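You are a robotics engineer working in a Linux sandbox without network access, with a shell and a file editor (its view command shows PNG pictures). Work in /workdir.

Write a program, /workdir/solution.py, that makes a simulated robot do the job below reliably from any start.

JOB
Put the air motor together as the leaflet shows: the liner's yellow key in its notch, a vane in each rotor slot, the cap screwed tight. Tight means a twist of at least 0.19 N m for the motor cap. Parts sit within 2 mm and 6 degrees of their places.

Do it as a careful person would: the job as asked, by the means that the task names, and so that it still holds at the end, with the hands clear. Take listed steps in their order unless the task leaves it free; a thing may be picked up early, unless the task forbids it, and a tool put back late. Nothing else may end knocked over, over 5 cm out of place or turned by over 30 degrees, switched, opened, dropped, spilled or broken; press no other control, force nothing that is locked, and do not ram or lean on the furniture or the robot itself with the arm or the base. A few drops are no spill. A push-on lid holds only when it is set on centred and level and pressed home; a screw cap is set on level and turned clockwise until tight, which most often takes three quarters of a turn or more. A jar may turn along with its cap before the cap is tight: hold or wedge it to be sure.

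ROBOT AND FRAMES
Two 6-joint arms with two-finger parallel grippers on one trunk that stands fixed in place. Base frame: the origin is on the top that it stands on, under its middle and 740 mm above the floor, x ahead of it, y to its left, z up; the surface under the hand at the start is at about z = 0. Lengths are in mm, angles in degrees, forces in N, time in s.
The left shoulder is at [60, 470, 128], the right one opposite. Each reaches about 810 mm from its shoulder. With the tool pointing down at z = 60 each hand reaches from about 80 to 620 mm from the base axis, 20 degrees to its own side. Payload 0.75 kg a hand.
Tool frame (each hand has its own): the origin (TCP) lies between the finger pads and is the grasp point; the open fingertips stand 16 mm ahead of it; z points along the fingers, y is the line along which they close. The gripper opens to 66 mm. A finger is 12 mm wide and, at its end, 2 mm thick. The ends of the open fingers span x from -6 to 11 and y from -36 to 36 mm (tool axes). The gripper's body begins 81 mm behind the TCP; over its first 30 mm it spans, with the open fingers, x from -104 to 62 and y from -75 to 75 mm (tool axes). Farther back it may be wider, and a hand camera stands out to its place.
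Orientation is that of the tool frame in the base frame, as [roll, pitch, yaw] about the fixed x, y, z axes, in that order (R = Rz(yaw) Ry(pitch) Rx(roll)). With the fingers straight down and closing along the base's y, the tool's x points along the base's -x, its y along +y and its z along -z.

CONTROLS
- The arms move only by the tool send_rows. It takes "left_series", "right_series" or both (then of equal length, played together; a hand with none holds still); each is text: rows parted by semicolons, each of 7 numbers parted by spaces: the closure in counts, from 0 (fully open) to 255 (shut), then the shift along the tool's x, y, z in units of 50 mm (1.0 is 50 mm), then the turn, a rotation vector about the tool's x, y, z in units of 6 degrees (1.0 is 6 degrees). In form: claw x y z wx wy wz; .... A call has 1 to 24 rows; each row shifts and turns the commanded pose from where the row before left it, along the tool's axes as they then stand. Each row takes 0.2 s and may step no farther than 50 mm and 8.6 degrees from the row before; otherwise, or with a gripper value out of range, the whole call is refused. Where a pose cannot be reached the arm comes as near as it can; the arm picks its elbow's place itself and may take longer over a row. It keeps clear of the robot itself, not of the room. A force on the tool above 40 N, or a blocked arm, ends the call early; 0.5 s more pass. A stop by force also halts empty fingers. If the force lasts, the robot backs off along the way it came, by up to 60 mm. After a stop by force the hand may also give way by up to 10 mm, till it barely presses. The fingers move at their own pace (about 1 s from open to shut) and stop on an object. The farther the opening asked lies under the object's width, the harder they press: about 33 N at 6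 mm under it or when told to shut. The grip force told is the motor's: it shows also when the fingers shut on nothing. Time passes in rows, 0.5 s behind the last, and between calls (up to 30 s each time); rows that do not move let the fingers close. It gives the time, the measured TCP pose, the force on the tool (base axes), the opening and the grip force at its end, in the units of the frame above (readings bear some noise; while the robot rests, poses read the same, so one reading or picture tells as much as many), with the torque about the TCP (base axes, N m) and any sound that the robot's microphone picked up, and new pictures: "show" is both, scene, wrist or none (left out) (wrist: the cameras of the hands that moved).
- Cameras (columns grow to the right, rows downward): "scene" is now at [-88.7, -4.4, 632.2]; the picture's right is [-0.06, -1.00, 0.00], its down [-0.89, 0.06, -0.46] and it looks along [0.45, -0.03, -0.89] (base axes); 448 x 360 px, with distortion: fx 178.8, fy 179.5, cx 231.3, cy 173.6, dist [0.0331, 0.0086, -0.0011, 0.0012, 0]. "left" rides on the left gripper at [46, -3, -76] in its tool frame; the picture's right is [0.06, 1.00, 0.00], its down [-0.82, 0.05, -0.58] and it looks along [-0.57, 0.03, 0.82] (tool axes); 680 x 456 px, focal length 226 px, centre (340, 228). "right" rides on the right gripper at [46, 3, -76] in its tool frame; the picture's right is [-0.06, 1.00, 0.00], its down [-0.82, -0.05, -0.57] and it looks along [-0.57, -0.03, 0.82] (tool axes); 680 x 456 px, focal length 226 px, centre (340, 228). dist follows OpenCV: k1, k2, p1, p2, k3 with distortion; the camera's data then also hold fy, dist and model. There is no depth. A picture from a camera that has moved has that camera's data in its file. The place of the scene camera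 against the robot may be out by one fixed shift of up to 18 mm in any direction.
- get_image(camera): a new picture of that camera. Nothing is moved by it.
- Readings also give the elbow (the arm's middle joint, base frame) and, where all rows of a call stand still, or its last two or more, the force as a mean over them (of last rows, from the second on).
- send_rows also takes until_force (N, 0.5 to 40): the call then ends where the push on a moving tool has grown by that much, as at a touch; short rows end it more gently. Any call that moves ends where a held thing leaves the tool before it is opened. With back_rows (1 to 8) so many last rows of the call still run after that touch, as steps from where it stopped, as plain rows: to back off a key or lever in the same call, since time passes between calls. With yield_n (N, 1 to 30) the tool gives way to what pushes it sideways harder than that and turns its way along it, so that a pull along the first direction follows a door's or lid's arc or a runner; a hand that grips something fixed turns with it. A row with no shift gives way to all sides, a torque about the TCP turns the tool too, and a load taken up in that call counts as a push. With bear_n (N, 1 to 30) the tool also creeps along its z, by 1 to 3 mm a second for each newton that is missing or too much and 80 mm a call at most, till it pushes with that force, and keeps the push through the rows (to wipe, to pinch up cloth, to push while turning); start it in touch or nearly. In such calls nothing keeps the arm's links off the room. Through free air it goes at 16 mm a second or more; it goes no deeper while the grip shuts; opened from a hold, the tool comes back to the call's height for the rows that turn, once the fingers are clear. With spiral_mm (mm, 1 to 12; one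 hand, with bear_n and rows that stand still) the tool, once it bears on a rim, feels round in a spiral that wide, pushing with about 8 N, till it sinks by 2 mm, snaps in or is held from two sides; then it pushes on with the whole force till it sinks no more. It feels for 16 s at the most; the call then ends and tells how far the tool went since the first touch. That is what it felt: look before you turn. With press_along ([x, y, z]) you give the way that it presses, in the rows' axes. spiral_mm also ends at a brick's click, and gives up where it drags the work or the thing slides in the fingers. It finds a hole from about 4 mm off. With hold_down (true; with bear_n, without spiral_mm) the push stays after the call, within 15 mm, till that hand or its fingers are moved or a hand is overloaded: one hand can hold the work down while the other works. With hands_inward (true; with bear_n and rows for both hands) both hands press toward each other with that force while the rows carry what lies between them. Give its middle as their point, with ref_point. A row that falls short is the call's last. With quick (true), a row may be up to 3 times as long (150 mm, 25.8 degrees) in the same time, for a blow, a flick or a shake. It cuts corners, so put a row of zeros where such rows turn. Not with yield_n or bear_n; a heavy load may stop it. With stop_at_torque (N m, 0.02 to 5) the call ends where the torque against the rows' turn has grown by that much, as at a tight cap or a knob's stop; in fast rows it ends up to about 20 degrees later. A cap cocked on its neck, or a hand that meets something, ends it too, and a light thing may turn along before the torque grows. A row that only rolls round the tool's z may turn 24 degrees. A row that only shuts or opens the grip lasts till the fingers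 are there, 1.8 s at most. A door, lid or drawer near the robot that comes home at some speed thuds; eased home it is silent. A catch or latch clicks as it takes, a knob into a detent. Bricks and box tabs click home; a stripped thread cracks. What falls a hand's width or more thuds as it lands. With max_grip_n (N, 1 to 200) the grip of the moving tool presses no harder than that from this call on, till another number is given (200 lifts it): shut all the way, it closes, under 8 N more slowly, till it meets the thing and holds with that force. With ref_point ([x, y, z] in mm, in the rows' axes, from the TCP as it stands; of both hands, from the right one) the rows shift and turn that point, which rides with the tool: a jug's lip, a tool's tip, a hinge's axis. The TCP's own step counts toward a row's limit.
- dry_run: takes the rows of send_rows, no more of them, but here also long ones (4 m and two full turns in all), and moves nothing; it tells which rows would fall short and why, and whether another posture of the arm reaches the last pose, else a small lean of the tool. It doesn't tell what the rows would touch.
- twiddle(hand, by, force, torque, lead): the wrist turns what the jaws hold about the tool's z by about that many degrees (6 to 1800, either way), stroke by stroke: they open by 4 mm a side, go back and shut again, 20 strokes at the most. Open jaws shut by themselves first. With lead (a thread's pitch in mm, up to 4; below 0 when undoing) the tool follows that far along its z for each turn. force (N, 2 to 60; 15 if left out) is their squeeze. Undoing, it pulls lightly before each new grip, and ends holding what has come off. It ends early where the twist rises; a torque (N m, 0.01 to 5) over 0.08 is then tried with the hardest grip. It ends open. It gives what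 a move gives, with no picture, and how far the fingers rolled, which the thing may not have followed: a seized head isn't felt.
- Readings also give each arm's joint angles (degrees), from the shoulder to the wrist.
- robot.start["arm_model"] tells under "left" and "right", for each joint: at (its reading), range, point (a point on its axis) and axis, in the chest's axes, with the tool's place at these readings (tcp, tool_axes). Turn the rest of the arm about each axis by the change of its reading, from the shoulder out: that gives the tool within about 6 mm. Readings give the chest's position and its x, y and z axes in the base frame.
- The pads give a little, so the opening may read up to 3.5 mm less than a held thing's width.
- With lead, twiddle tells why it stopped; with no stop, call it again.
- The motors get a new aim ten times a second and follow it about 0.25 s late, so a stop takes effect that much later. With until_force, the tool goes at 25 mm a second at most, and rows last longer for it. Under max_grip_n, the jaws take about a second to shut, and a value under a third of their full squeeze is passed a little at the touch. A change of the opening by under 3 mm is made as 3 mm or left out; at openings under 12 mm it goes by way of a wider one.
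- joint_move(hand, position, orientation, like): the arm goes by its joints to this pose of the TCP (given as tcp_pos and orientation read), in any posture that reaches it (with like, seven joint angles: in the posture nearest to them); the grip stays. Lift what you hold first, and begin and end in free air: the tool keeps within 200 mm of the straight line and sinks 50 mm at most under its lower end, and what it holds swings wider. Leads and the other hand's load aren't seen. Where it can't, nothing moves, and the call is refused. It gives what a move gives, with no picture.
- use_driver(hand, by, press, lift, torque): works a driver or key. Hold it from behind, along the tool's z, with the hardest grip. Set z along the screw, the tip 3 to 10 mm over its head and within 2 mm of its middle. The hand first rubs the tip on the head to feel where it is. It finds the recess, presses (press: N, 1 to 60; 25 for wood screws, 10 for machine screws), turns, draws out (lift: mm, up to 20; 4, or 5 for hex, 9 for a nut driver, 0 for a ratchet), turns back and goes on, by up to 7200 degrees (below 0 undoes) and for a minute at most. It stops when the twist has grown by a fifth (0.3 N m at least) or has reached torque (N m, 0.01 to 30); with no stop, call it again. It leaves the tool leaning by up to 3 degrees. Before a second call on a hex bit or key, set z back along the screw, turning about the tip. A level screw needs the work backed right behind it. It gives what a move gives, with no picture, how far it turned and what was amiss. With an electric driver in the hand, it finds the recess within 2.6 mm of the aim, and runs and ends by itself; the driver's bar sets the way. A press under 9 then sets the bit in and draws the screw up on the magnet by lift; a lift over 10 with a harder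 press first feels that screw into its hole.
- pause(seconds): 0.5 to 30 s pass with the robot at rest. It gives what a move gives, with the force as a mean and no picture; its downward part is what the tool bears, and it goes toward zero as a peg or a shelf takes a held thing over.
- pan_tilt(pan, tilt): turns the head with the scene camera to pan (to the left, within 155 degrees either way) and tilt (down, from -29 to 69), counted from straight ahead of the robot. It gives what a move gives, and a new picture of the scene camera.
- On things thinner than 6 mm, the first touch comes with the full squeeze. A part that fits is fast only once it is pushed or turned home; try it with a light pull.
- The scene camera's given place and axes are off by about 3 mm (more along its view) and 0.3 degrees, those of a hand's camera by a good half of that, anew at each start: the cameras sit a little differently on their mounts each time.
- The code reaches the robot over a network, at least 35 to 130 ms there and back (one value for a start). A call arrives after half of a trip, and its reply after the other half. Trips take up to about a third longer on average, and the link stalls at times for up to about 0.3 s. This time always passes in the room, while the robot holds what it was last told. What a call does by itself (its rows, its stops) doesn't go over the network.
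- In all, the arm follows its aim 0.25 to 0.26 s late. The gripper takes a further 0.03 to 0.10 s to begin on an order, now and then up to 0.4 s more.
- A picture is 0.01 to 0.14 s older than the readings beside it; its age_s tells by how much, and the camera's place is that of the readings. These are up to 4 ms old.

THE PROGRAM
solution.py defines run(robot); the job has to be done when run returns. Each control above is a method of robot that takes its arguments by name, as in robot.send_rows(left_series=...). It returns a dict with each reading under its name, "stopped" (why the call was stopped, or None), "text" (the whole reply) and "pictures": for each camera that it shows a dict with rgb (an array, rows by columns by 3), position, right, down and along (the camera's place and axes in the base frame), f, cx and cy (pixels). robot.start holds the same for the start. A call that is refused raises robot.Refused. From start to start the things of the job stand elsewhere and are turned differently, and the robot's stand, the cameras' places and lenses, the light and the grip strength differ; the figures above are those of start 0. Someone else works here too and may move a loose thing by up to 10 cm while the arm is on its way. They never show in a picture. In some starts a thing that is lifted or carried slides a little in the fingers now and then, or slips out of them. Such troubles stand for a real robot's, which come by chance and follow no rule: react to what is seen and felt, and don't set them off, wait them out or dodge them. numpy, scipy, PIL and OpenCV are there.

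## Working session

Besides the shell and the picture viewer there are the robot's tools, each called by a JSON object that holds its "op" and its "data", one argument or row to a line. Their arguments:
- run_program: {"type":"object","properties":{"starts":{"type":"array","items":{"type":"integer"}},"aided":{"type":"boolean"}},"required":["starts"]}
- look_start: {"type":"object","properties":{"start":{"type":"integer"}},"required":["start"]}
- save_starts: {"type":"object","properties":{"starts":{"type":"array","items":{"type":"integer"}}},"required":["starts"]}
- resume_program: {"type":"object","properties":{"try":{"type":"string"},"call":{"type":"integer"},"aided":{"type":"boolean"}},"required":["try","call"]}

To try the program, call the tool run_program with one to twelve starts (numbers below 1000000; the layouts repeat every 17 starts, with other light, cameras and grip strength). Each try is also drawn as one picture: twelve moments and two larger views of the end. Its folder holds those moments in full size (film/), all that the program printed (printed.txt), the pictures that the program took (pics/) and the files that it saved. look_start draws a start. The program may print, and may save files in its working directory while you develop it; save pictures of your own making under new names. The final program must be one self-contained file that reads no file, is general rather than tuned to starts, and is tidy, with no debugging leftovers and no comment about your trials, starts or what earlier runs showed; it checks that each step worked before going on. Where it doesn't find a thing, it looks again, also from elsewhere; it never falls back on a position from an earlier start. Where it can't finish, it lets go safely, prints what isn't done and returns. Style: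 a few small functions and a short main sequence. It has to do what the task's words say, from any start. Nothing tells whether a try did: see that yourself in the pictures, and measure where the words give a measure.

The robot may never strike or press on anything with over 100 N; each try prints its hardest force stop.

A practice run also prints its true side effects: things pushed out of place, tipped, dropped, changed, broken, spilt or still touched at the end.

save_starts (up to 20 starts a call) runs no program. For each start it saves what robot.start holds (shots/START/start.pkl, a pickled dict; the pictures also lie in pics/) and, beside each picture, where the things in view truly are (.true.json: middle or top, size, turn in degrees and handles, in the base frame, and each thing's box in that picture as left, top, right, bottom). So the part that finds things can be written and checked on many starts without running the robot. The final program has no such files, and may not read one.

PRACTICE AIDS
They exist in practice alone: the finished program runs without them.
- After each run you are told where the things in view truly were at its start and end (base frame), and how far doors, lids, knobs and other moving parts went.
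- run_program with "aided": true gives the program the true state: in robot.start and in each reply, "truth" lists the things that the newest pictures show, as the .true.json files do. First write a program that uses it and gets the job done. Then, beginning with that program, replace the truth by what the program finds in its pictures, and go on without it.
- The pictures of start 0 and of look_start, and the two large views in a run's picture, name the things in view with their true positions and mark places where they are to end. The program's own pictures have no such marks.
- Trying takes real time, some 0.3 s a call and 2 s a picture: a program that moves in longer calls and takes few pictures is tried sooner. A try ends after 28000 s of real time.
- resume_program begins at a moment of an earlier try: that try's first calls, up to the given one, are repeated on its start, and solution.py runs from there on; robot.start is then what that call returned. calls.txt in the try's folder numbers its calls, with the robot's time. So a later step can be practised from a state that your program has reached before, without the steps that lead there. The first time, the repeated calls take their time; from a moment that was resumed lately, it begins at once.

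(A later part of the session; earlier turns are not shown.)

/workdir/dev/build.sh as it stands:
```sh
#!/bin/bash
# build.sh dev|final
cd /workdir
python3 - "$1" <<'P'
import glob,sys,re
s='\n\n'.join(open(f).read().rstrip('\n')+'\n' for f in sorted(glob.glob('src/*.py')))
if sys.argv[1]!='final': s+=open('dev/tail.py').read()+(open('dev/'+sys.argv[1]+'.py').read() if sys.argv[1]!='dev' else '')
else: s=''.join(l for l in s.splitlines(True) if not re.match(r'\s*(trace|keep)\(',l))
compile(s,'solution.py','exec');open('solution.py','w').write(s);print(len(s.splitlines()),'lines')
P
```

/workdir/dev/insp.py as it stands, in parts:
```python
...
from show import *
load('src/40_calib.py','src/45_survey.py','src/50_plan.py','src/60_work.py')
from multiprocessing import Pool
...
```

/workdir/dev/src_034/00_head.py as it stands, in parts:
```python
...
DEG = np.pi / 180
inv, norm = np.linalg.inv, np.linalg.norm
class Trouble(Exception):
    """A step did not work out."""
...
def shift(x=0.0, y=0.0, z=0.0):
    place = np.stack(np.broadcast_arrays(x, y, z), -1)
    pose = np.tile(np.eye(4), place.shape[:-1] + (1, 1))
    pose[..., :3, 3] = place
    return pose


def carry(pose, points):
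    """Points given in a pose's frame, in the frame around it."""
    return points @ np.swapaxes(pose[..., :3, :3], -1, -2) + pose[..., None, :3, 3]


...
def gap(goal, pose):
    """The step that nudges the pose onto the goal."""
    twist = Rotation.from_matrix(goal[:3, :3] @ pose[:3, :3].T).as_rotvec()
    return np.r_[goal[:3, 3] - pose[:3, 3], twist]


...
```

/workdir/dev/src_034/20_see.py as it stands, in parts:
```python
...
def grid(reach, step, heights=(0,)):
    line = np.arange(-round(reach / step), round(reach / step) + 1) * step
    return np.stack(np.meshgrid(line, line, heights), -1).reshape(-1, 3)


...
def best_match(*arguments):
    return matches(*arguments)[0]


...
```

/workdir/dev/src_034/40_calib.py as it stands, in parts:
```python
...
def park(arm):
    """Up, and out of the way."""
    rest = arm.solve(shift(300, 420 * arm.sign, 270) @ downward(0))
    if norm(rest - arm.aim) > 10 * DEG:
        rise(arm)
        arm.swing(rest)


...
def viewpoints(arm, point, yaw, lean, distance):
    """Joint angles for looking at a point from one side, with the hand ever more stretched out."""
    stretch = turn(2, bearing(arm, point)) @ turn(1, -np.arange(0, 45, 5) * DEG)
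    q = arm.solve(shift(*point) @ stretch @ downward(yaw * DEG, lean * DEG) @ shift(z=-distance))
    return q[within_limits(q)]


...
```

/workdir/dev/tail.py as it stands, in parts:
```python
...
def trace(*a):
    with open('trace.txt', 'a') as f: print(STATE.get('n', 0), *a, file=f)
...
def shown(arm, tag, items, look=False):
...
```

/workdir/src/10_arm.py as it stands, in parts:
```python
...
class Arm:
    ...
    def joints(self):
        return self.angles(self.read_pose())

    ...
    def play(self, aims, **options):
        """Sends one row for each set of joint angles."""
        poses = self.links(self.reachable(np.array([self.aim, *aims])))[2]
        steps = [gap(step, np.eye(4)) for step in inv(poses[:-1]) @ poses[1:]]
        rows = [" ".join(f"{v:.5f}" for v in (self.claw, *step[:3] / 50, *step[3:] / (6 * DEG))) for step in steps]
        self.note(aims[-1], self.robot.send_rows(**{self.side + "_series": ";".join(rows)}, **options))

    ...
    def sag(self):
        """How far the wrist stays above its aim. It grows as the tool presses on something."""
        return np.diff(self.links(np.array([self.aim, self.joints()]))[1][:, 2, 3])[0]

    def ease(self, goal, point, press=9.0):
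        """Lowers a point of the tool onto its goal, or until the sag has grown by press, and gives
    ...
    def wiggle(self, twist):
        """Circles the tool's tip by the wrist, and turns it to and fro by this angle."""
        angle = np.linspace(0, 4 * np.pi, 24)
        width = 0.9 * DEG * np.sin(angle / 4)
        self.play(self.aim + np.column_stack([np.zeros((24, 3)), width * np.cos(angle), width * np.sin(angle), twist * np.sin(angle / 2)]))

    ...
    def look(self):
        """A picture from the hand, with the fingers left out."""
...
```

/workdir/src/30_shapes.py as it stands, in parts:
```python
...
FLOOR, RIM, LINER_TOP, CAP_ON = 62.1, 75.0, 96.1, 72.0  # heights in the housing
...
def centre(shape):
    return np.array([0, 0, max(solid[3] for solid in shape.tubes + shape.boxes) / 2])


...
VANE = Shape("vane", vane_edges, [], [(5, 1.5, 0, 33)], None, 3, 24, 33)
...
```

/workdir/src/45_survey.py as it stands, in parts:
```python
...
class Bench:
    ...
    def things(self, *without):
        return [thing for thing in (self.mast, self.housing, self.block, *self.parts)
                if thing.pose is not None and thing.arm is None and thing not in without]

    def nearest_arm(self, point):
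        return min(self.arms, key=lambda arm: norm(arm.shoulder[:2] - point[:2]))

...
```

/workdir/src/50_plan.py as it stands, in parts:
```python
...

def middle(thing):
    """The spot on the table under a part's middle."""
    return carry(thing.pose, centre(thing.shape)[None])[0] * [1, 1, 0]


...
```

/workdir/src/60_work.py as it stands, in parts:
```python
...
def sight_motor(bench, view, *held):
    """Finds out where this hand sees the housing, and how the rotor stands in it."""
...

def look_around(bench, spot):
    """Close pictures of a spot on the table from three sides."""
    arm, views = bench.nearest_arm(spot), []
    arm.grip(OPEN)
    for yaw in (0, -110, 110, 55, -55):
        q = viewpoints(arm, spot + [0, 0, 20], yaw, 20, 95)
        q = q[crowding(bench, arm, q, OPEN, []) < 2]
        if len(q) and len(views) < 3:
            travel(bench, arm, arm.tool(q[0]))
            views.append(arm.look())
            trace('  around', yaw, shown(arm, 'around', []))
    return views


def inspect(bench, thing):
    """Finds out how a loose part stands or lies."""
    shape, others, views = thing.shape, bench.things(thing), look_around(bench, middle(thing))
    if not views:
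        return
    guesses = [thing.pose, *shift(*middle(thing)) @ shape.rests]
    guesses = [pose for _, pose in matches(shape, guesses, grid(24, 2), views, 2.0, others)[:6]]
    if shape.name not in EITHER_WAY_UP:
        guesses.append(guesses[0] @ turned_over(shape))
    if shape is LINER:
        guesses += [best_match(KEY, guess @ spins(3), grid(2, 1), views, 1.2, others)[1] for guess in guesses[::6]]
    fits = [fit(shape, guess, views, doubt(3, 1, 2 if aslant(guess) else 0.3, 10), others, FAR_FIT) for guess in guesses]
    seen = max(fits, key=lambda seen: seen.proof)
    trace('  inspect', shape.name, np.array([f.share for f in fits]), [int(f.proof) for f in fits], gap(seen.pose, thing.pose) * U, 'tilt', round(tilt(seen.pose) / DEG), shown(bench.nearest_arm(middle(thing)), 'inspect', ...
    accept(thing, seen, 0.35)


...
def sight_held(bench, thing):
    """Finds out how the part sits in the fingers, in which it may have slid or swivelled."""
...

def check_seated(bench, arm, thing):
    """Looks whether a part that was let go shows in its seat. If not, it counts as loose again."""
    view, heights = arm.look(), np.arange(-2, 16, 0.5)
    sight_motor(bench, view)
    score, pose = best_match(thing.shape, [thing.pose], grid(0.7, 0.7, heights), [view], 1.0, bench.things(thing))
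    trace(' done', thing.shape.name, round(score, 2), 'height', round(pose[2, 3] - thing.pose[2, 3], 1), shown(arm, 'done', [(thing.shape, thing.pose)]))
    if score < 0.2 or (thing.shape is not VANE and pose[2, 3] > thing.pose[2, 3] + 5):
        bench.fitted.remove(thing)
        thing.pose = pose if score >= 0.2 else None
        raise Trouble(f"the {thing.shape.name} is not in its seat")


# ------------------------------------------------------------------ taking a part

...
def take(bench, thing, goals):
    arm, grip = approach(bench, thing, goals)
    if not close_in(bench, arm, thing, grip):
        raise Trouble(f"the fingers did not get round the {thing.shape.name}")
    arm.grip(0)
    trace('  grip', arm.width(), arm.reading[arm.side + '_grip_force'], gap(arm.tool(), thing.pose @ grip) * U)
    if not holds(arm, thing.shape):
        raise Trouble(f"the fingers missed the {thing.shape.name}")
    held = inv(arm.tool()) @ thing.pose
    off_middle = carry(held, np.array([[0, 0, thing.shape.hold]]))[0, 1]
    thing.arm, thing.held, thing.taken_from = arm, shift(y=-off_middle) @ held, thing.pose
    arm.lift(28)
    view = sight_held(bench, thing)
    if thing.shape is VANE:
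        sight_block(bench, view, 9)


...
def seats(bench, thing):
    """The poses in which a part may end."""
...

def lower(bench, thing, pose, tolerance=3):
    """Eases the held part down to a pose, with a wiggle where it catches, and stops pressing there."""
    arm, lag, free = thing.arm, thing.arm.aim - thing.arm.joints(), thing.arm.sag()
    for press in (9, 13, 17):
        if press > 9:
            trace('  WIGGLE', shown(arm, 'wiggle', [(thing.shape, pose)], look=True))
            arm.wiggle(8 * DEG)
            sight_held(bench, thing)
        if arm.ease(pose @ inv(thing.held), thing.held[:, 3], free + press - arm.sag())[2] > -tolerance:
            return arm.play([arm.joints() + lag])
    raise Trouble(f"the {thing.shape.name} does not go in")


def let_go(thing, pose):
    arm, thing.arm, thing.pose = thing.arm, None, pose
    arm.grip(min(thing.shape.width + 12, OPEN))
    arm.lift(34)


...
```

```bash
cd /workdir && python3 dev/sum.py 036 | cut -c1-140; awk '$1+0>=90 && $1+0<=140' runs/036_start183/trace.txt | cut -c1-160 | grep -v "   slack\|^[0-9]*        \["
```

```text
== 036_start143 826 end 896 robot 824 | insp r0.89 l0.93 p0.93 c0.89 
  gates 2.4 1.4 1.5 1.6 1.3 | 1.0 1.1z2 | 0.6z2 | 0.8 | 1.8 1.3 | 2.3 1.5 1.7z2 | 0.4 | 0.5z2 | 
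  done r0.71/0.0 l0.76/-0.5 v0.73/-0.5 v0.67/0.5 v0.67/-0.5 v0.76/-0.5 p0.96/-0.5 c0.67/-1.0
   124 WIGGLE T[342, -54, 89] y-8 t2
   128 WIGGLE T[343, -54, 89] y-9 t1
   131 TROUBLE the rotor does not go in
   241 WIGGLE T[346, -50, 107] y-89 t9
   243 slip liner 0.76 [ 4.  -0.3 -1.7  0.3 10.  -1.4]
   250 WIGGLE T[345, -51, 90] y-89 t12
   252 slip liner 0.61 [ 0.9  0.1 -1.7  0.1  1.  -1.2]
   254 TROUBLE the liner does not go in
   280 slip liner 0.89 [ 0.9 -0.1 -1.4  0.2  4.7  1.1]
   352 WIGGLE T[354, -53, 112] y-12 t0 T[236, 160, 8] y-81 t0
   711 WIGGLE T[344, -53, 97] y-99 t1
   816 tight stroke 1085 [0.07 0.02 0.02 0.27 0.35 0.38]
== 036_start180 876 end 1335 robot 921 | insp r0.70 l0.82 p0.89 c0.94 c0.53 c0.50 c0.45 c0.50 c0.47 c0.47 c0.53 
  gates 1.6 2.8 0.3 1.8z2 0.2 | 1.4z2 1.0 | 1.4 0.1 | 0.8 | 0.5 | 0.4 | 0.9 1.5 0.6 | 2.2 0.5 | 
  done r0.78/-2.0 l0.63/0.0 v0.72/8.5 v0.66/2.5 v0.66/5.5 v0.78/4.0 p0.95/-0.5 c0.57/5.5
   124 WIGGLE T[244, -6, 89] y-31 t4
   126 slip rotor 0.57 [ 2.4  0.1 -0.8 -0.1  4.2 -0. ]
   128 WIGGLE T[245, -5, 89] y-31 t5
   130 slip rotor 0.75 [ 0.1 -0.1 -1.7  0.2 -0.2  1. ]
   131 TROUBLE the rotor does not go in
   262 WIGGLE T[242, 2, 93] y-90 t1
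   264 slip liner 0.6 [ 0.3  0.1 -2.  -0.1  2.   2.6]
   578 WIGGLE T[250, 4, 109] y16 t23
   580 slip plate 0.87 [ 2.3  0.  -4.4  0.2 22.4 -0.4]
   583 WIGGLE T[250, 3, 108] y17 t23
   585 slip plate 0.93 [ 0.7 -0.  -5.7 -0.3 -1.3  0.7]
   586 TROUBLE the end plate does not go in
   625 WIGGLE T[245, 0, 101] y-67 t0
   727 TROUBLE the cap is not in its seat
   750 TROUBLE no hand can get at the cap
   771 TROUBLE no hand can get at the cap
   790 TROUBLE no hand can get at the cap
   810 TROUBLE no hand can get at the cap
   831 TROUBLE no hand can get at the cap
   850 TROUBLE no hand can get at the cap
   870 TROUBLE no hand can get at the cap
== 036_start181 915 end 1065 robot 942 | insp r0.88 r0.87 r0.78 l0.87 p0.94 c0.91 
  gates 1.5 0.8 0.8 | 0.9 | 0.8 | 0.4 1.2 | 1.1 | 0.4 | 1.7!z4 0.5 | 0.7 | 
  done r0.8/0.0 l0.67/-1.0 v0.8/4.5 v0.67/2.0 v0.67/13.5 v0.65/14.0 p0.95/0.0 c0.47/3.0
   119 WIGGLE T[249, 51, 89] y158 t6
   121 slip rotor 0.72 [ 6.4  0.  -3.1  0.1 10.7  0.5]
   124 WIGGLE T[249, 48, 88] y159 t15
   126 slip rotor 0.8 [ 3.3 -0.3 -3.7  0.6  7.4  0.5]
   129 TROUBLE the rotor does not go in
   146 TROUBLE the rotor can't be put down as it is held
   213 TROUBLE the left arm was stopped in row 1 (left hand): the held thing left the tool; the commanded pose is now the measured one
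   359 slip liner 0.87 [ 0.   0.   1.8 -0.   1.   0.6]
   370 WIGGLE T[247, 50, 112] y-90 t5
   372 slip liner 0.77 [ 0.7  0.2 -1.4 -0.6  1.1 -0.8]
   491 WIGGLE T[252, 43, 112] y-28 t2 T[265, 218, 8] y-55 t0
   495 WIGGLE T[253, 43, 112] y-30 t1 T[265, 218, 8] y-55 t0
   498 TROUBLE the vane does not go in
   710 slip plate 0.88 [ 2.5 -0.   4.6 -0.   8.5  0.1]
   725 WIGGLE T[245, 56, 108] y142 t23
   727 slip plate 0.84 [ 0.4 -0.1 -1.6 -0.  18.6  0.2]
   730 WIGGLE T[246, 53, 108] y142 t19
   732 slip plate 0.93 [ -1.    0.1  -3.3  -0.  -17.8   0.9]
   909 tight stroke 1085 [ 0.02  0.04 -0.    0.07  0.34  0.34]
== 036_start182 926 end 1025 robot 935 | insp r0.83 l0.68 l0.60 p0.92 c0.94 
  gates 1.7 0.3 1.3 | 0.6 0.2 | 1.0 | 0.8 0.9 | 0.2 | 0.6 | 0.5 1.3 1.3 | 1.0 | 
  done r0.55/0.0 l0.61/0.0 v0.68/7.0 v0.74/-1.0 v0.78/3.5 v0.71/1.5 p0.96/-1.0 c0.81/-1.0
  low 802:housing 0.38
   113 WIGGLE T[249, -4, 89] y-17 t2
   115 slip rotor 0.81 [ 2.2  0.3 -0.9 -0.5  3.5  0.8]
   117 WIGGLE T[250, -4, 89] y-18 t2
   120 TROUBLE the rotor does not go in
   137 slip rotor 0.82 [ 0.7 -0.   2.3 -0.   1.4  0.8]
   232 WIGGLE T[245, 3, 87] y-90 t14
   234 slip liner 0.75 [ 3.6  0.1 -5.2 -0.3 13.5  1.5]
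   237 WIGGLE T[245, 2, 87] y-91 t13
   239 slip liner 0.74 [ 2.6  0.  -7.3 -0.1 -0.4  1.1]
   241 TROUBLE the liner does not go in
   260 TROUBLE the liner can't be put down as it is held
   413 WIGGLE T[250, 8, 111] y-120 t1 T[183, 290, 8] y-95 t0
   471 WIGGLE T[233, 3, 112] y-27 t3 T[184, 289, 8] y-95 t0
   475 WIGGLE T[234, 1, 112] y-26 t1 T[184, 289, 8] y-95 t0
   478 TROUBLE the vane does not go in
   684 WIGGLE T[247, 6, 108] y149 t23
   686 slip plate 0.97 [ 2.6 -0.  -2.3 -0.1 24.3  0.1]
   688 WIGGLE T[247, 6, 108] y149 t23
   692 TROUBLE the end plate does not go in
   714 slip plate 0.97 [-0.4 -0.  -2.8 -0.1 -0.3  0.5]
   740 WIGGLE T[245, 1, 104] y144 t1
   742 slip plate 0.97 [-1.7  0.  -0.7 -0.3  0.6  1.5]
   917 tight stroke 1095 [-0.04  0.03  0.3   0.28  0.56  0.47]
== 036_start183 267 end 366 robot 297 | insp r0.90 r0.22 
  gates 0.6 | 
  done r0.22/15.5
  low 128:rotor 0.29
   105 WIGGLE T[348, 44, 89] y72 t4
   107 slip rotor 0.53 [-1.7 -0.4 -0.5  0.2  0.1  1.3]
   109 WIGGLE T[348, 47, 89] y70 t2
   111 slip rotor 0.37 [ 2.   0.1 -1.2  0.   3.2  1. ]
   128 TROUBLE the rotor is not in its seat
   145 TROUBLE the rotor is not where it was
   172 TROUBLE the rotor was not found
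   191 TROUBLE the rotor was not found
   210 TROUBLE the rotor was not found
   229 TROUBLE the rotor was not found
   248 TROUBLE the rotor was not found
   267 TROUBLE the rotor was not found
== 036_start184 1059 end 1116 robot 985 | insp r0.87 r0.77 r0.78 l0.95 l0.96 p0.95 p0.93 c0.94 
  gates 0.1 | 1.5 0.9 0.5 | 0.7 | 1.0 | 1.4 0.4 | 1.2 | 1.4 0.6 | 1.0 | 1.7 1.5 1.4 | 
  done r0.72/1.0 l0.73/0.0 v0.81/0.0 v0.67/6.5 v0.72/2.0 v0.65/3.0 p0.12/8.0 p0.95/0.0 c0.67/0.0
  low 68:sight rotor 0.0
   68 TROUBLE the rotor is not where it was
   142 TROUBLE the rotor can't be put down as it is held
   322 WIGGLE T[244, 54, 112] y-89 t1
   324 slip liner 0.74 [-0.3 -0.4 -1.5 -0.2  0.7 -0.3]
   328 WIGGLE T[245, 55, 112] y-89 t1
   330 slip liner 0.75 [-3.1  0.1 -8.6  0.7  0.9 -1.2]
   333 TROUBLE the liner does not go in
   351 TROUBLE the liner can't be put down as it is held
   492 WIGGLE T[239, 41, 110] y-117 t2 T[124, 230, 8] y-94 t0
   743 WIGGLE T[241, 51, 110] y-82 t2
   745 slip plate 0.93 [ 0.2 -0.  -2.6  0.3  2.1 -0.7]
   747 WIGGLE T[240, 52, 110] y-81 t2
   766 TROUBLE the end plate is not in its seat
   1053 tight stroke 1095 [-0.02 -0.01  0.09  0.29  0.34  0.52]
90   held rotor 0.79 [ 0.   -0.52  0.08  0.77  0.29 -0.04] w 33.4 T[182, 111, 57] y60 t1
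94   held rotor 0.78 [ 0.06 -0.06 -0.04  0.13 -0.01 -0.04] w 33.4 T[328, 54, 144] y72 t1
94   housing 0.74 [-0.23  0.15 -0.3  -0.   -0.   -0.02]
96    ease [  7.03  -2.1  -16.85] push 0.0 [1.2, -2.2, 1.7]
97    ease [  5.36  -1.37 -11.88] push -0.5 [-2.5, 2.3, 0.3]
98    ease [ 3.99 -0.63 -7.59] push -0.3 [-1.2, 3.7, -1.0]
99    ease [ 1.75  0.14 -2.79] push -0.6 [-1.8, 0.7, 1.8]
100    ease [ 0.8  -0.18 -0.49] push -1.1 [-0.4, 0.0, 0.0]
101   held rotor 0.74 [ 0.03 -0.03 -0.08  0.05 -0.01 -0.01] w 33.4 T[347, 46, 90] y72 t1
101   gate [-0.4   0.44  0.29 -0.68 -0.57  0.06] q [-57.29  35.06  60.95   3.47  84.65   3.7 ]
101    ease [ -0.4    0.44 -11.51] push 0.0 [0.7, -2.6, 1.2]
102    ease [ -0.65   1.54 -10.27] push 3.3 [4.8, -8.2, 12.4]
103    ease [-1.54  2.54 -9.7 ] push 7.4 [4.8, -9.5, 14.8]
104    ease [-1.76  3.41 -9.21] push 12.4 [4.7, -9.4, 17.1]
105   WIGGLE T[348, 44, 89] y72 t4
107   held rotor 0.53 [-1.72 -0.37 -0.52  0.24  0.11  1.31] w 33.5 T[348, 46, 89] y70 t3
107    ease [-2.71  3.04 -7.58] push 0.0 [2.6, -5.3, 11.8]
108    ease [-2.42  2.4  -4.44] push 3.7 [5.7, -7.8, 17.2]
109   WIGGLE T[348, 47, 89] y70 t2
111   held rotor 0.37 [ 1.99  0.07 -1.15  0.01  3.23  0.99] w 33.5 T[348, 47, 89] y69 t2
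111    ease [-2.4   0.35 -3.75] push 0.0 [-1.2, 2.4, 7.7]
112    ease [-2.35  0.28 -3.76] push 3.3 [3.1, -4.2, 15.5]
113    ease [-2.33 -0.07 -1.45] push 4.2 [4.5, -5.0, 16.7]
114    ease [-2.14 -0.36 -0.05] push 4.6 [2.2, -3.4, 16.4]
127    lift [ 2.88 -1.22 41.3  -0.57 -0.42  0.01]
128   housing 0.76 [ 0.15 -0.41  0.33 -0.    0.   -0.  ]
128   rotor 0.29 [-1.03  0.84 -0.05  0.01  0.01 44.37]
128  done rotor 0.22 height 15.5 T[338, 56, 85] y71 t27
128 TROUBLE the rotor is not in its seat
130    lift [ 0.34 -0.47 48.18 -1.06 -0.76 -0.03]
132 in place [0.91 0.82 0.92 0.84]
136   around 0 
140   around -110 
```

```bash
cd /workdir && awk '$1+0>=690 && $1+0<=772' runs/036_start180/trace.txt | cut -c1-200 | grep -v "   slack\|^[0-9]*        \["; python3 dev/show.py 036 180 727 733 737 741 744 745 746
```

```text
690    ease [ 0.91  1.36 -1.14] push -0.6 [1.5, 1.9, 2.2]
691   held cap 0.76 [ 0.51 -0.01 -0.32  0.06  0.46 -0.  ] w 58.3 T[248, 0, 131] y-58 t0
691   gate [ 1.36  1.72 -1.07  0.81 -0.52  0.11] q [68.26 32.17 57.4   0.33 90.18 23.76]
694   held cap 0.71 [-0.34  0.03  0.23 -0.05 -0.26  0.  ] w 58.3 T[250, -19, 168] y-58 t2
694   housing 0.52 [ 0.04  0.37 -0.08  0.    0.   -0.04]
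696    ease [ -2.45   8.37 -19.5 ] push 0.0 [1.1, 2.0, 2.8]
697    ease [ -2.6    6.23 -13.61] push -1.4 [-0.2, -0.5, 1.4]
698    ease [ -1.9    4.43 -10.59] push 0.1 [0.5, 1.4, 3.9]
699    ease [-1.51  2.73 -5.78] push -0.2 [1.2, 1.2, 3.6]
700    ease [ 0.18  1.14 -2.48] push 0.2 [1.8, 2.3, 3.2]
701    ease [-0.32  0.44  0.02] push -0.6 [-0.2, 0.8, 2.9]
702   held cap 0.74 [-0.09 -0.    0.02  0.01 -0.16  0.  ] w 58.3 T[249, 2, 129] y-58 t1
702   gate [-0.19  0.49  1.22  0.49 -0.1   0.07] q [68.24 32.55 57.15  0.19 90.   23.74]
702    ease [ -0.19   0.49 -35.78] push 0.0 [-0.8, -4.1, 0.2]
703    ease [ -0.04  -0.05 -33.07] push 1.8 [0.7, 1.3, 3.4]
704    ease [  0.5   -0.81 -28.95] push 2.2 [1.1, 1.6, 2.2]
705    ease [  0.76  -0.26 -23.27] push 1.0 [1.4, 2.4, 4.2]
706    ease [  0.96  -0.65 -18.87] push 1.1 [1.7, 2.3, 3.3]
707    ease [  0.91  -0.8  -14.15] push 0.9 [0.9, 1.3, 1.9]
708    ease [ 1.17 -0.34 -8.97] push 0.2 [0.8, 2.3, 2.3]
709    ease [ 1.01 -0.69 -5.15] push 0.9 [0.9, 0.7, 2.2]
710    ease [ 0.71 -1.2  -2.92] push 2.0 [4.4, 5.4, 8.3]
711    ease [ 0.51 -1.2  -1.92] push 3.3 [1.4, 5.1, 9.2]
712    ease [ 0.26 -1.35 -1.7 ] push 4.8 [4.2, 6.3, 14.0]
713    ease [ 0.2  -1.51 -1.57] push 6.5 [3.6, 6.8, 14.8]
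714    ease [ 0.25 -1.66 -1.43] push 8.2 [3.0, 7.9, 15.2]
715    ease [ 0.2  -1.82 -1.3 ] push 9.9 [3.0, 5.7, 17.5]
726    lift [-1.96  1.43 37.6   0.14 -0.15  0.05]
727   housing 0.72 [ 0.39 -0.   -0.02  0.    0.   -0.  ]
727  done cap 0.57 height 5.5 T[247, 2, 95] y-58 t5
727 TROUBLE the cap is not in its seat
735    lift [-0.    1.52 34.88  0.07  0.22 -0.05]
737 in place [0.75 0.93]
741   around 0 
745   around -110 
749   around 110 
750   inspect cap [0.19 0.17 0.15 0.23 0.33 0.53 0.17] [-53, -27, -33, -15, 12, 21, -27] [   0.38   -0.08  -34.8   -46.55 -173.88   -0.01] tilt 180 T[247, 2, 95] y-58 t5
750  stopovers [7.53 7.54 7.04 7.09] [[ 376. -396.    0.    1.]
750 TROUBLE no hand can get at the cap
755    lift [ 2.32  1.14 50.29  1.35 -1.08  0.22]
758 in place [0.73 0.93]
762   around 0 
766   around -110 
770   around 110 
771   inspect cap [0.5  0.5  0.42 0.19 0.12 0.15 0.42] [20, 16, 17, -51, -26, -24, 17] [ 0.07  0.07  0.1   0.01 -0.   -0.  ] tilt 180 T[247, 2, 95] y-58 t5
771  stopovers [7.53 7.54 7.04 7.09] [[ 376. -396.    0.    1.]
771 TROUBLE no hand can get at the cap
```

View /workdir/view/a.png

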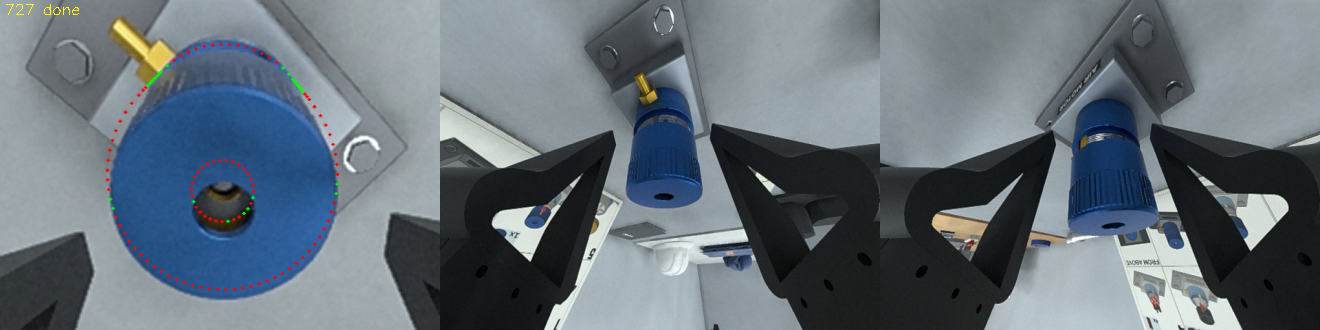

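```bash
cd /workdir && python3 dev/show.py 036 183 101 105 107 109 111 128
```

```text
(no output)
```

View /workdir/view/a.png

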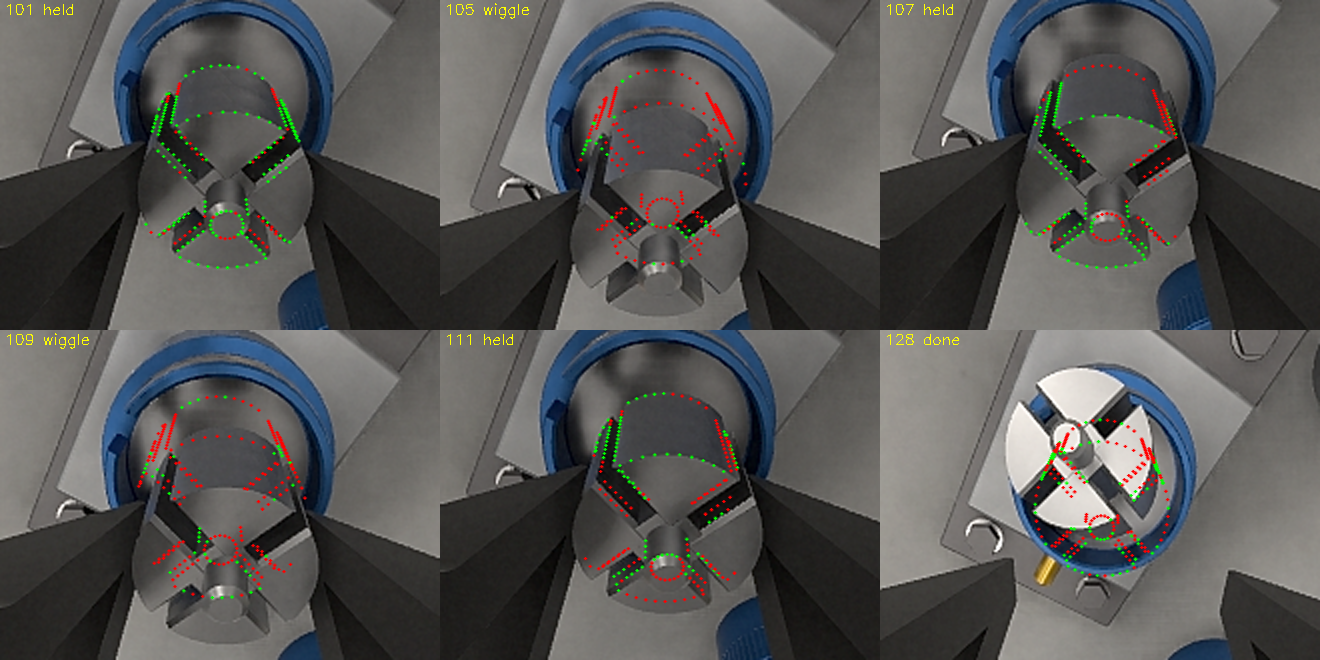

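```bash
cd /workdir && python3 - <<'E'
def sub(f,a,b):
    s=open(f).read();assert s.count(a)==1,(f,a,s.count(a));open(f,'w').write(s.replace(a,b))
def between(f,a,b,new):
    s=open(f).read();i=s.index(a);j=s.index(b,i);open(f,'w').write(s[:i]+new+s[j:])
W='src/60_work.py'
between(W,'def lower(','def let_go','''def lower(bench, thing, pose, tolerance=3):
    """Eases the held part down to a pose, with a wiggle if it catches, and stops pressing there."""
    arm, goal, point = thing.arm, pose @ inv(thing.held), thing.held[:, 3]
    lag, free = arm.aim - arm.joints(), arm.sag()
    if arm.ease(goal, point)[2] < -tolerance:
        trace('  WIGGLE', shown(arm, 'wiggle', [(thing.shape, pose)], look=True))
        arm.wiggle(8 * DEG)
        arm.ease(goal, point, free + 13 - arm.sag())
        sight_held(bench, thing)
        if gap(pose, thing.pose)[2] < -tolerance:
            raise Trouble(f"the {thing.shape.name} does not go in")
    arm.play([arm.joints() + lag])


''')
between(W,'def check_seated(','# ------------------------------------------------------------------ taking','''def seated(bench, arm, thing):
    """Whether a part that was let go shows in its seat. If not, notes where it shows instead."""
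    view, heights = arm.look(), np.arange(-2, 16, 0.5)
    sight_motor(bench, view)
    score, pose = best_match(thing.shape, [thing.pose], grid(0.7, 0.7, heights), [view], 1.0, bench.things(thing))
    trace(' done', thing.shape.name, round(score, 2), 'height', round(pose[2, 3] - thing.pose[2, 3], 1), shown(arm, 'done', [(thing.shape, thing.pose)]))
    if score > 0.2 and (thing.shape is VANE or pose[2, 3] <= thing.pose[2, 3] + 5):
        return True
    thing.pose = pose
    return False


''')
sub(W,'''    check_seated(bench, arm, thing)
    park(arm)
''','''    if not seated(bench, arm, thing):
        bench.fitted.remove(thing)
        take(bench, thing, lambda _: seats(bench, thing))
        raise Trouble(f"the {thing.shape.name} did not sit right")
    park(arm)
''')
sub(W,'''    thing.arm, thing.held, thing.taken_from = arm, shift(y=-off_middle) @ held, thing.pose
''','''    thing.arm, thing.held = arm, shift(y=-off_middle) @ held
    if midpoint(thing)[2] < FLOOR:
        thing.taken_from = thing.pose
''')
sub('src/50_plan.py','''def middle(thing):
    """The spot on the table under a part's middle."""
    return carry(thing.pose, centre(thing.shape)[None])[0] * [1, 1, 0]
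''','''def midpoint(thing):
    return carry(thing.pose, centre(thing.shape)[None])[0]


def middle(thing):
    """The spot on the table under a part's midpoint."""
    return midpoint(thing) * [1, 1, 0]
''')
sub(W,'''def look_around(bench, spot):
    """Close pictures of a spot on the table from three sides."""
    arm, views = bench.nearest_arm(spot), []''','''def look_around(bench, point):
    """Close pictures of a point from three sides."""
    arm, views = bench.nearest_arm(point), []''')
sub(W,'viewpoints(arm, spot + [0, 0, 20], yaw, 20, 95)','viewpoints(arm, np.maximum(point, [-np.inf, -np.inf, 20]), yaw, 20, 95)')
sub(W,'look_around(bench, middle(thing))','look_around(bench, midpoint(thing))')
sub(W,'np.maximum(point, [-np.inf, -np.inf, 20])','[*point[:2], max(point[2], 20)]')
E
dev/build.sh off
```

```text
1456 lines
```

{"op": "run_program", "data": {
  "starts": [180,183,185,186,187,188],
  "aided": true
}}

```text
start 180: the program ran to its end; ended at 1025 s after 964 calls; force stops 0; side effects: none; picture: runs/037_start180/film.png
truly, at the start (base frame, mm): slotted rotor middle [334.0, 109.0, 27.0], turned -27.0 degrees; cylinder liner middle [138.0, 21.0, 17.0], turned 159.0 degrees; brass end plate middle [332.0, 8.0, 5.0], turned -1.0 degrees; motor cap middle [113.0, -236.0, 22.0], turned -28.0 degrees; leaflet middle [561.0, 2.0, 133.0], turned -86.0 degrees; vane block middle [115.0, 258.0, 8.0], turned -99.0 degrees
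truly, at the end (base frame, mm): slotted rotor middle [245.0, 0.0, 79.0], turned -103.0 degrees; cylinder liner middle [243.0, 0.0, 79.0], turned -88.0 degrees; brass end plate middle [245.0, 1.0, 101.0], turned -149.0 degrees; motor cap middle [245.0, 0.0, 89.0], turned 71.0 degrees; vane block middle [116.0, 258.0, 8.0], turned -98.0 degrees; notebook middle [575.0, 480.0, 7.0], turned -84.0 degrees; torch middle [615.0, -470.0, 22.0], turned -105.0 degrees
Trouble: the rotor does not go in.
Trouble: the liner does not go in.
Trouble: the liner can't be put down as it is held.
Trouble: the cap did not sit right.
The air motor is together and its cap is tight.

start 183: the program ran to its end; ended at 922 s after 835 calls; force stops 0; side effects: none; picture: runs/037_start183/film.png
truly, at the start (base frame, mm): slotted rotor middle [181.0, 113.0, 27.0], turned 59.0 degrees; rotor vane middle [298.0, 246.0, 21.0], turned -12.0 degrees; rotor vane middle [291.0, 210.0, 21.0], turned -12.0 degrees; rotor vane middle [283.0, 175.0, 21.0], turned -12.0 degrees; rotor vane middle [276.0, 140.0, 21.0], turned -12.0 degrees; cylinder liner middle [422.0, 129.0, 17.0], turned 121.0 degrees; brass end plate middle [379.0, -162.0, 5.0], turned 82.0 degrees; motor cap middle [463.0, -31.0, 22.0], turned -107.0 degrees; vane block middle [294.0, 226.0, 8.0], turned -102.0 degrees; leaflet middle [631.0, 16.0, 133.0], turned -88.0 degrees
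truly, at the end (base frame, mm): slotted rotor middle [345.0, 50.0, 79.0], turned 73.0 degrees; rotor vane middle [333.0, 54.0, 79.0], turned -20.0 degrees; rotor vane middle [357.0, 46.0, 79.0], turned -17.0 degrees; rotor vane middle [342.0, 39.0, 79.0], turned -107.0 degrees; rotor vane middle [349.0, 63.0, 79.0], turned -108.0 degrees; cylinder liner middle [344.0, 50.0, 79.0], turned -88.0 degrees; brass end plate middle [346.0, 50.0, 101.0], turned 65.0 degrees; motor cap middle [345.0, 50.0, 89.0], turned -86.0 degrees; vane block middle [299.0, 228.0, 8.0], turned -103.0 degrees
Trouble: the liner does not go in.
Trouble: the liner can't be put down as it is held.
Trouble: the end plate does not go in.
The air motor is together and its cap is tight.

start 185: the program ran to its end; ended at 974 s after 885 calls; force stops 0; side effects: none; picture: runs/037_start185/film.png
truly, at the start (base frame, mm): slotted rotor middle [316.0, 52.0, 27.0], turned 176.0 degrees; cylinder liner middle [220.0, -241.0, 17.0], turned -12.0 degrees; brass end plate middle [307.0, -207.0, 5.0], turned -165.0 degrees; motor cap middle [229.0, -517.0, 22.0], turned 76.0 degrees; leaflet middle [504.0, -205.0, 133.0], turned -77.0 degrees; vane block middle [129.0, 160.0, 8.0], turned -116.0 degrees; notebook middle [575.0, 380.0, 7.0], turned -84.0 degrees
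truly, at the end (base frame, mm): slotted rotor middle [245.0, -100.0, 79.0], turned -127.0 degrees; rotor vane middle [238.0, -109.0, 79.0], turned -127.0 degrees; rotor vane middle [236.0, -93.0, 79.0], turned -37.0 degrees; cylinder liner middle [243.0, -100.0, 79.0], turned -92.0 degrees; brass end plate middle [245.0, -100.0, 101.0], turned -125.0 degrees; motor cap middle [245.0, -100.0, 89.0], turned 156.0 degrees; leaflet middle [504.0, -205.0, 133.0], turned -77.0 degrees; notebook middle [575.0, 380.0, 7.0], turned -84.0 degrees; vane block middle [129.0, 157.0, 8.0], turned -116.0 degrees; torch middle [615.0, -570.0, 22.0], turned -105.0 degrees
Trouble: the rotor does not go in.
Trouble: the rotor can't be put down as it is held.
Trouble: the liner does not go in.
Trouble: the liner can't be put down as it is held.
The air motor is together and its cap is tight.

start 186: the program ran to its end; ended at 972 s after 874 calls; force stops 0; side effects: none; picture: runs/037_start186/film.png
truly, at the start (base frame, mm): slotted rotor middle [385.0, -35.0, 17.0], turned -88.0 degrees; rotor vane middle [336.0, 177.0, 21.0], turned -24.0 degrees; rotor vane middle [321.0, 144.0, 21.0], turned -24.0 degrees; rotor vane middle [307.0, 111.0, 21.0], turned -24.0 degrees; rotor vane middle [292.0, 78.0, 21.0], turned -24.0 degrees; cylinder liner middle [282.0, -226.0, 17.0], turned -107.0 degrees; brass end plate middle [169.0, -65.0, 5.0], turned -60.0 degrees; motor cap middle [298.0, -349.0, 22.0], turned 172.0 degrees; vane block middle [328.0, 159.0, 8.0], turned -114.0 degrees; leaflet middle [559.0, -133.0, 133.0], turned -106.0 degrees; notebook middle [625.0, 380.0, 7.0], turned -84.0 degrees
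truly, at the end (base frame, mm): slotted rotor middle [295.0, -100.0, 79.0], turned -34.0 degrees; rotor vane middle [303.0, -88.0, 79.0], turned -123.0 degrees; rotor vane middle [285.0, -93.0, 79.0], turned -34.0 degrees; rotor vane middle [289.0, -110.0, 79.0], turned -124.0 degrees; cylinder liner middle [294.0, -100.0, 79.0], turned -90.0 degrees; motor cap middle [295.0, -100.0, 89.0], turned -158.0 degrees; vane block middle [331.0, 159.0, 8.0], turned -115.0 degrees; notebook middle [625.0, 380.0, 7.0], turned -84.0 degrees; leaflet middle [559.0, -133.0, 133.0], turned -106.0 degrees
Trouble: the rotor can't be made out in the fingers.
Trouble: the rotor can't be made out in the fingers.
Trouble: the end plate does not go in.
The air motor is together and its cap is tight.

start 187: the program ran to its end; ended at 1108 s after 996 calls; force stops 0; side effects: none; picture: runs/037_start187/film.png
truly, at the start (base frame, mm): slotted rotor middle [211.0, 37.0, 27.0], turned -149.0 degrees; rotor vane middle [266.0, 253.0, 21.0], turned -17.0 degrees; rotor vane middle [256.0, 219.0, 21.0], turned -17.0 degrees; rotor vane middle [246.0, 184.0, 21.0], turned -17.0 degrees; rotor vane middle [235.0, 150.0, 21.0], turned -17.0 degrees; cylinder liner middle [414.0, -101.0, 17.0], turned 23.0 degrees; brass end plate middle [405.0, -232.0, 5.0], turned 168.0 degrees; motor cap middle [252.0, -174.0, 22.0], turned 152.0 degrees; vane block middle [260.0, 234.0, 8.0], turned -107.0 degrees; leaflet middle [602.0, -15.0, 133.0], turned -88.0 degrees
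truly, at the end (base frame, mm): motor cap middle [345.0, -50.0, 89.0], turned 153.0 degrees; vane block middle [263.0, 235.0, 8.0], turned -106.0 degrees; notebook middle [675.0, 430.0, 7.0], turned -84.0 degrees
Trouble: the rotor does not go in.
Trouble: the liner can't be made out in the fingers.
Trouble: the liner can't be made out in the fingers.
Trouble: the liner is not where it was.
Trouble: the liner is not where it was.
Trouble: the end plate is not where it was.
The air motor is together and its cap is tight.

start 188: the program ran to its end; ended at 873 s after 788 calls; force stops 0; side effects: none; picture: runs/037_start188/film.png
truly, at the start (base frame, mm): slotted rotor middle [151.0, 203.0, 27.0], turned -105.0 degrees; rotor vane middle [254.0, 269.0, 21.0], turned 11.0 degrees; rotor vane middle [261.0, 234.0, 21.0], turned 11.0 degrees; rotor vane middle [268.0, 199.0, 21.0], turned 11.0 degrees; rotor vane middle [275.0, 163.0, 21.0], turned 11.0 degrees; cylinder liner middle [277.0, -75.0, 17.0], turned 13.0 degrees; brass end plate middle [327.0, -175.0, 5.0], turned 75.0 degrees; motor cap middle [426.0, -54.0, 22.0], turned 71.0 degrees; vane block middle [258.0, 250.0, 8.0], turned -79.0 degrees; torch middle [715.0, -420.0, 22.0], turned -105.0 degrees; leaflet middle [654.0, 153.0, 133.0], turned -90.0 degrees
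truly, at the end (base frame, mm): slotted rotor middle [345.0, 50.0, 79.0], turned -19.0 degrees; rotor vane middle [356.0, 47.0, 79.0], turned -18.0 degrees; rotor vane middle [349.0, 61.0, 79.0], turned -107.0 degrees; rotor vane middle [341.0, 38.0, 79.0], turned -108.0 degrees; rotor vane middle [334.0, 54.0, 79.0], turned 162.0 degrees; cylinder liner middle [344.0, 50.0, 79.0], turned -89.0 degrees; brass end plate middle [345.0, 51.0, 101.0], turned 89.0 degrees; motor cap middle [345.0, 50.0, 89.0], turned 87.0 degrees; vane block middle [259.0, 252.0, 8.0], turned -78.0 degrees
Trouble: the rotor does not go in.
Trouble: the vane does not go in.
Trouble: the fingers did not get round the cap.
The air motor is together and its cap is tight.
```

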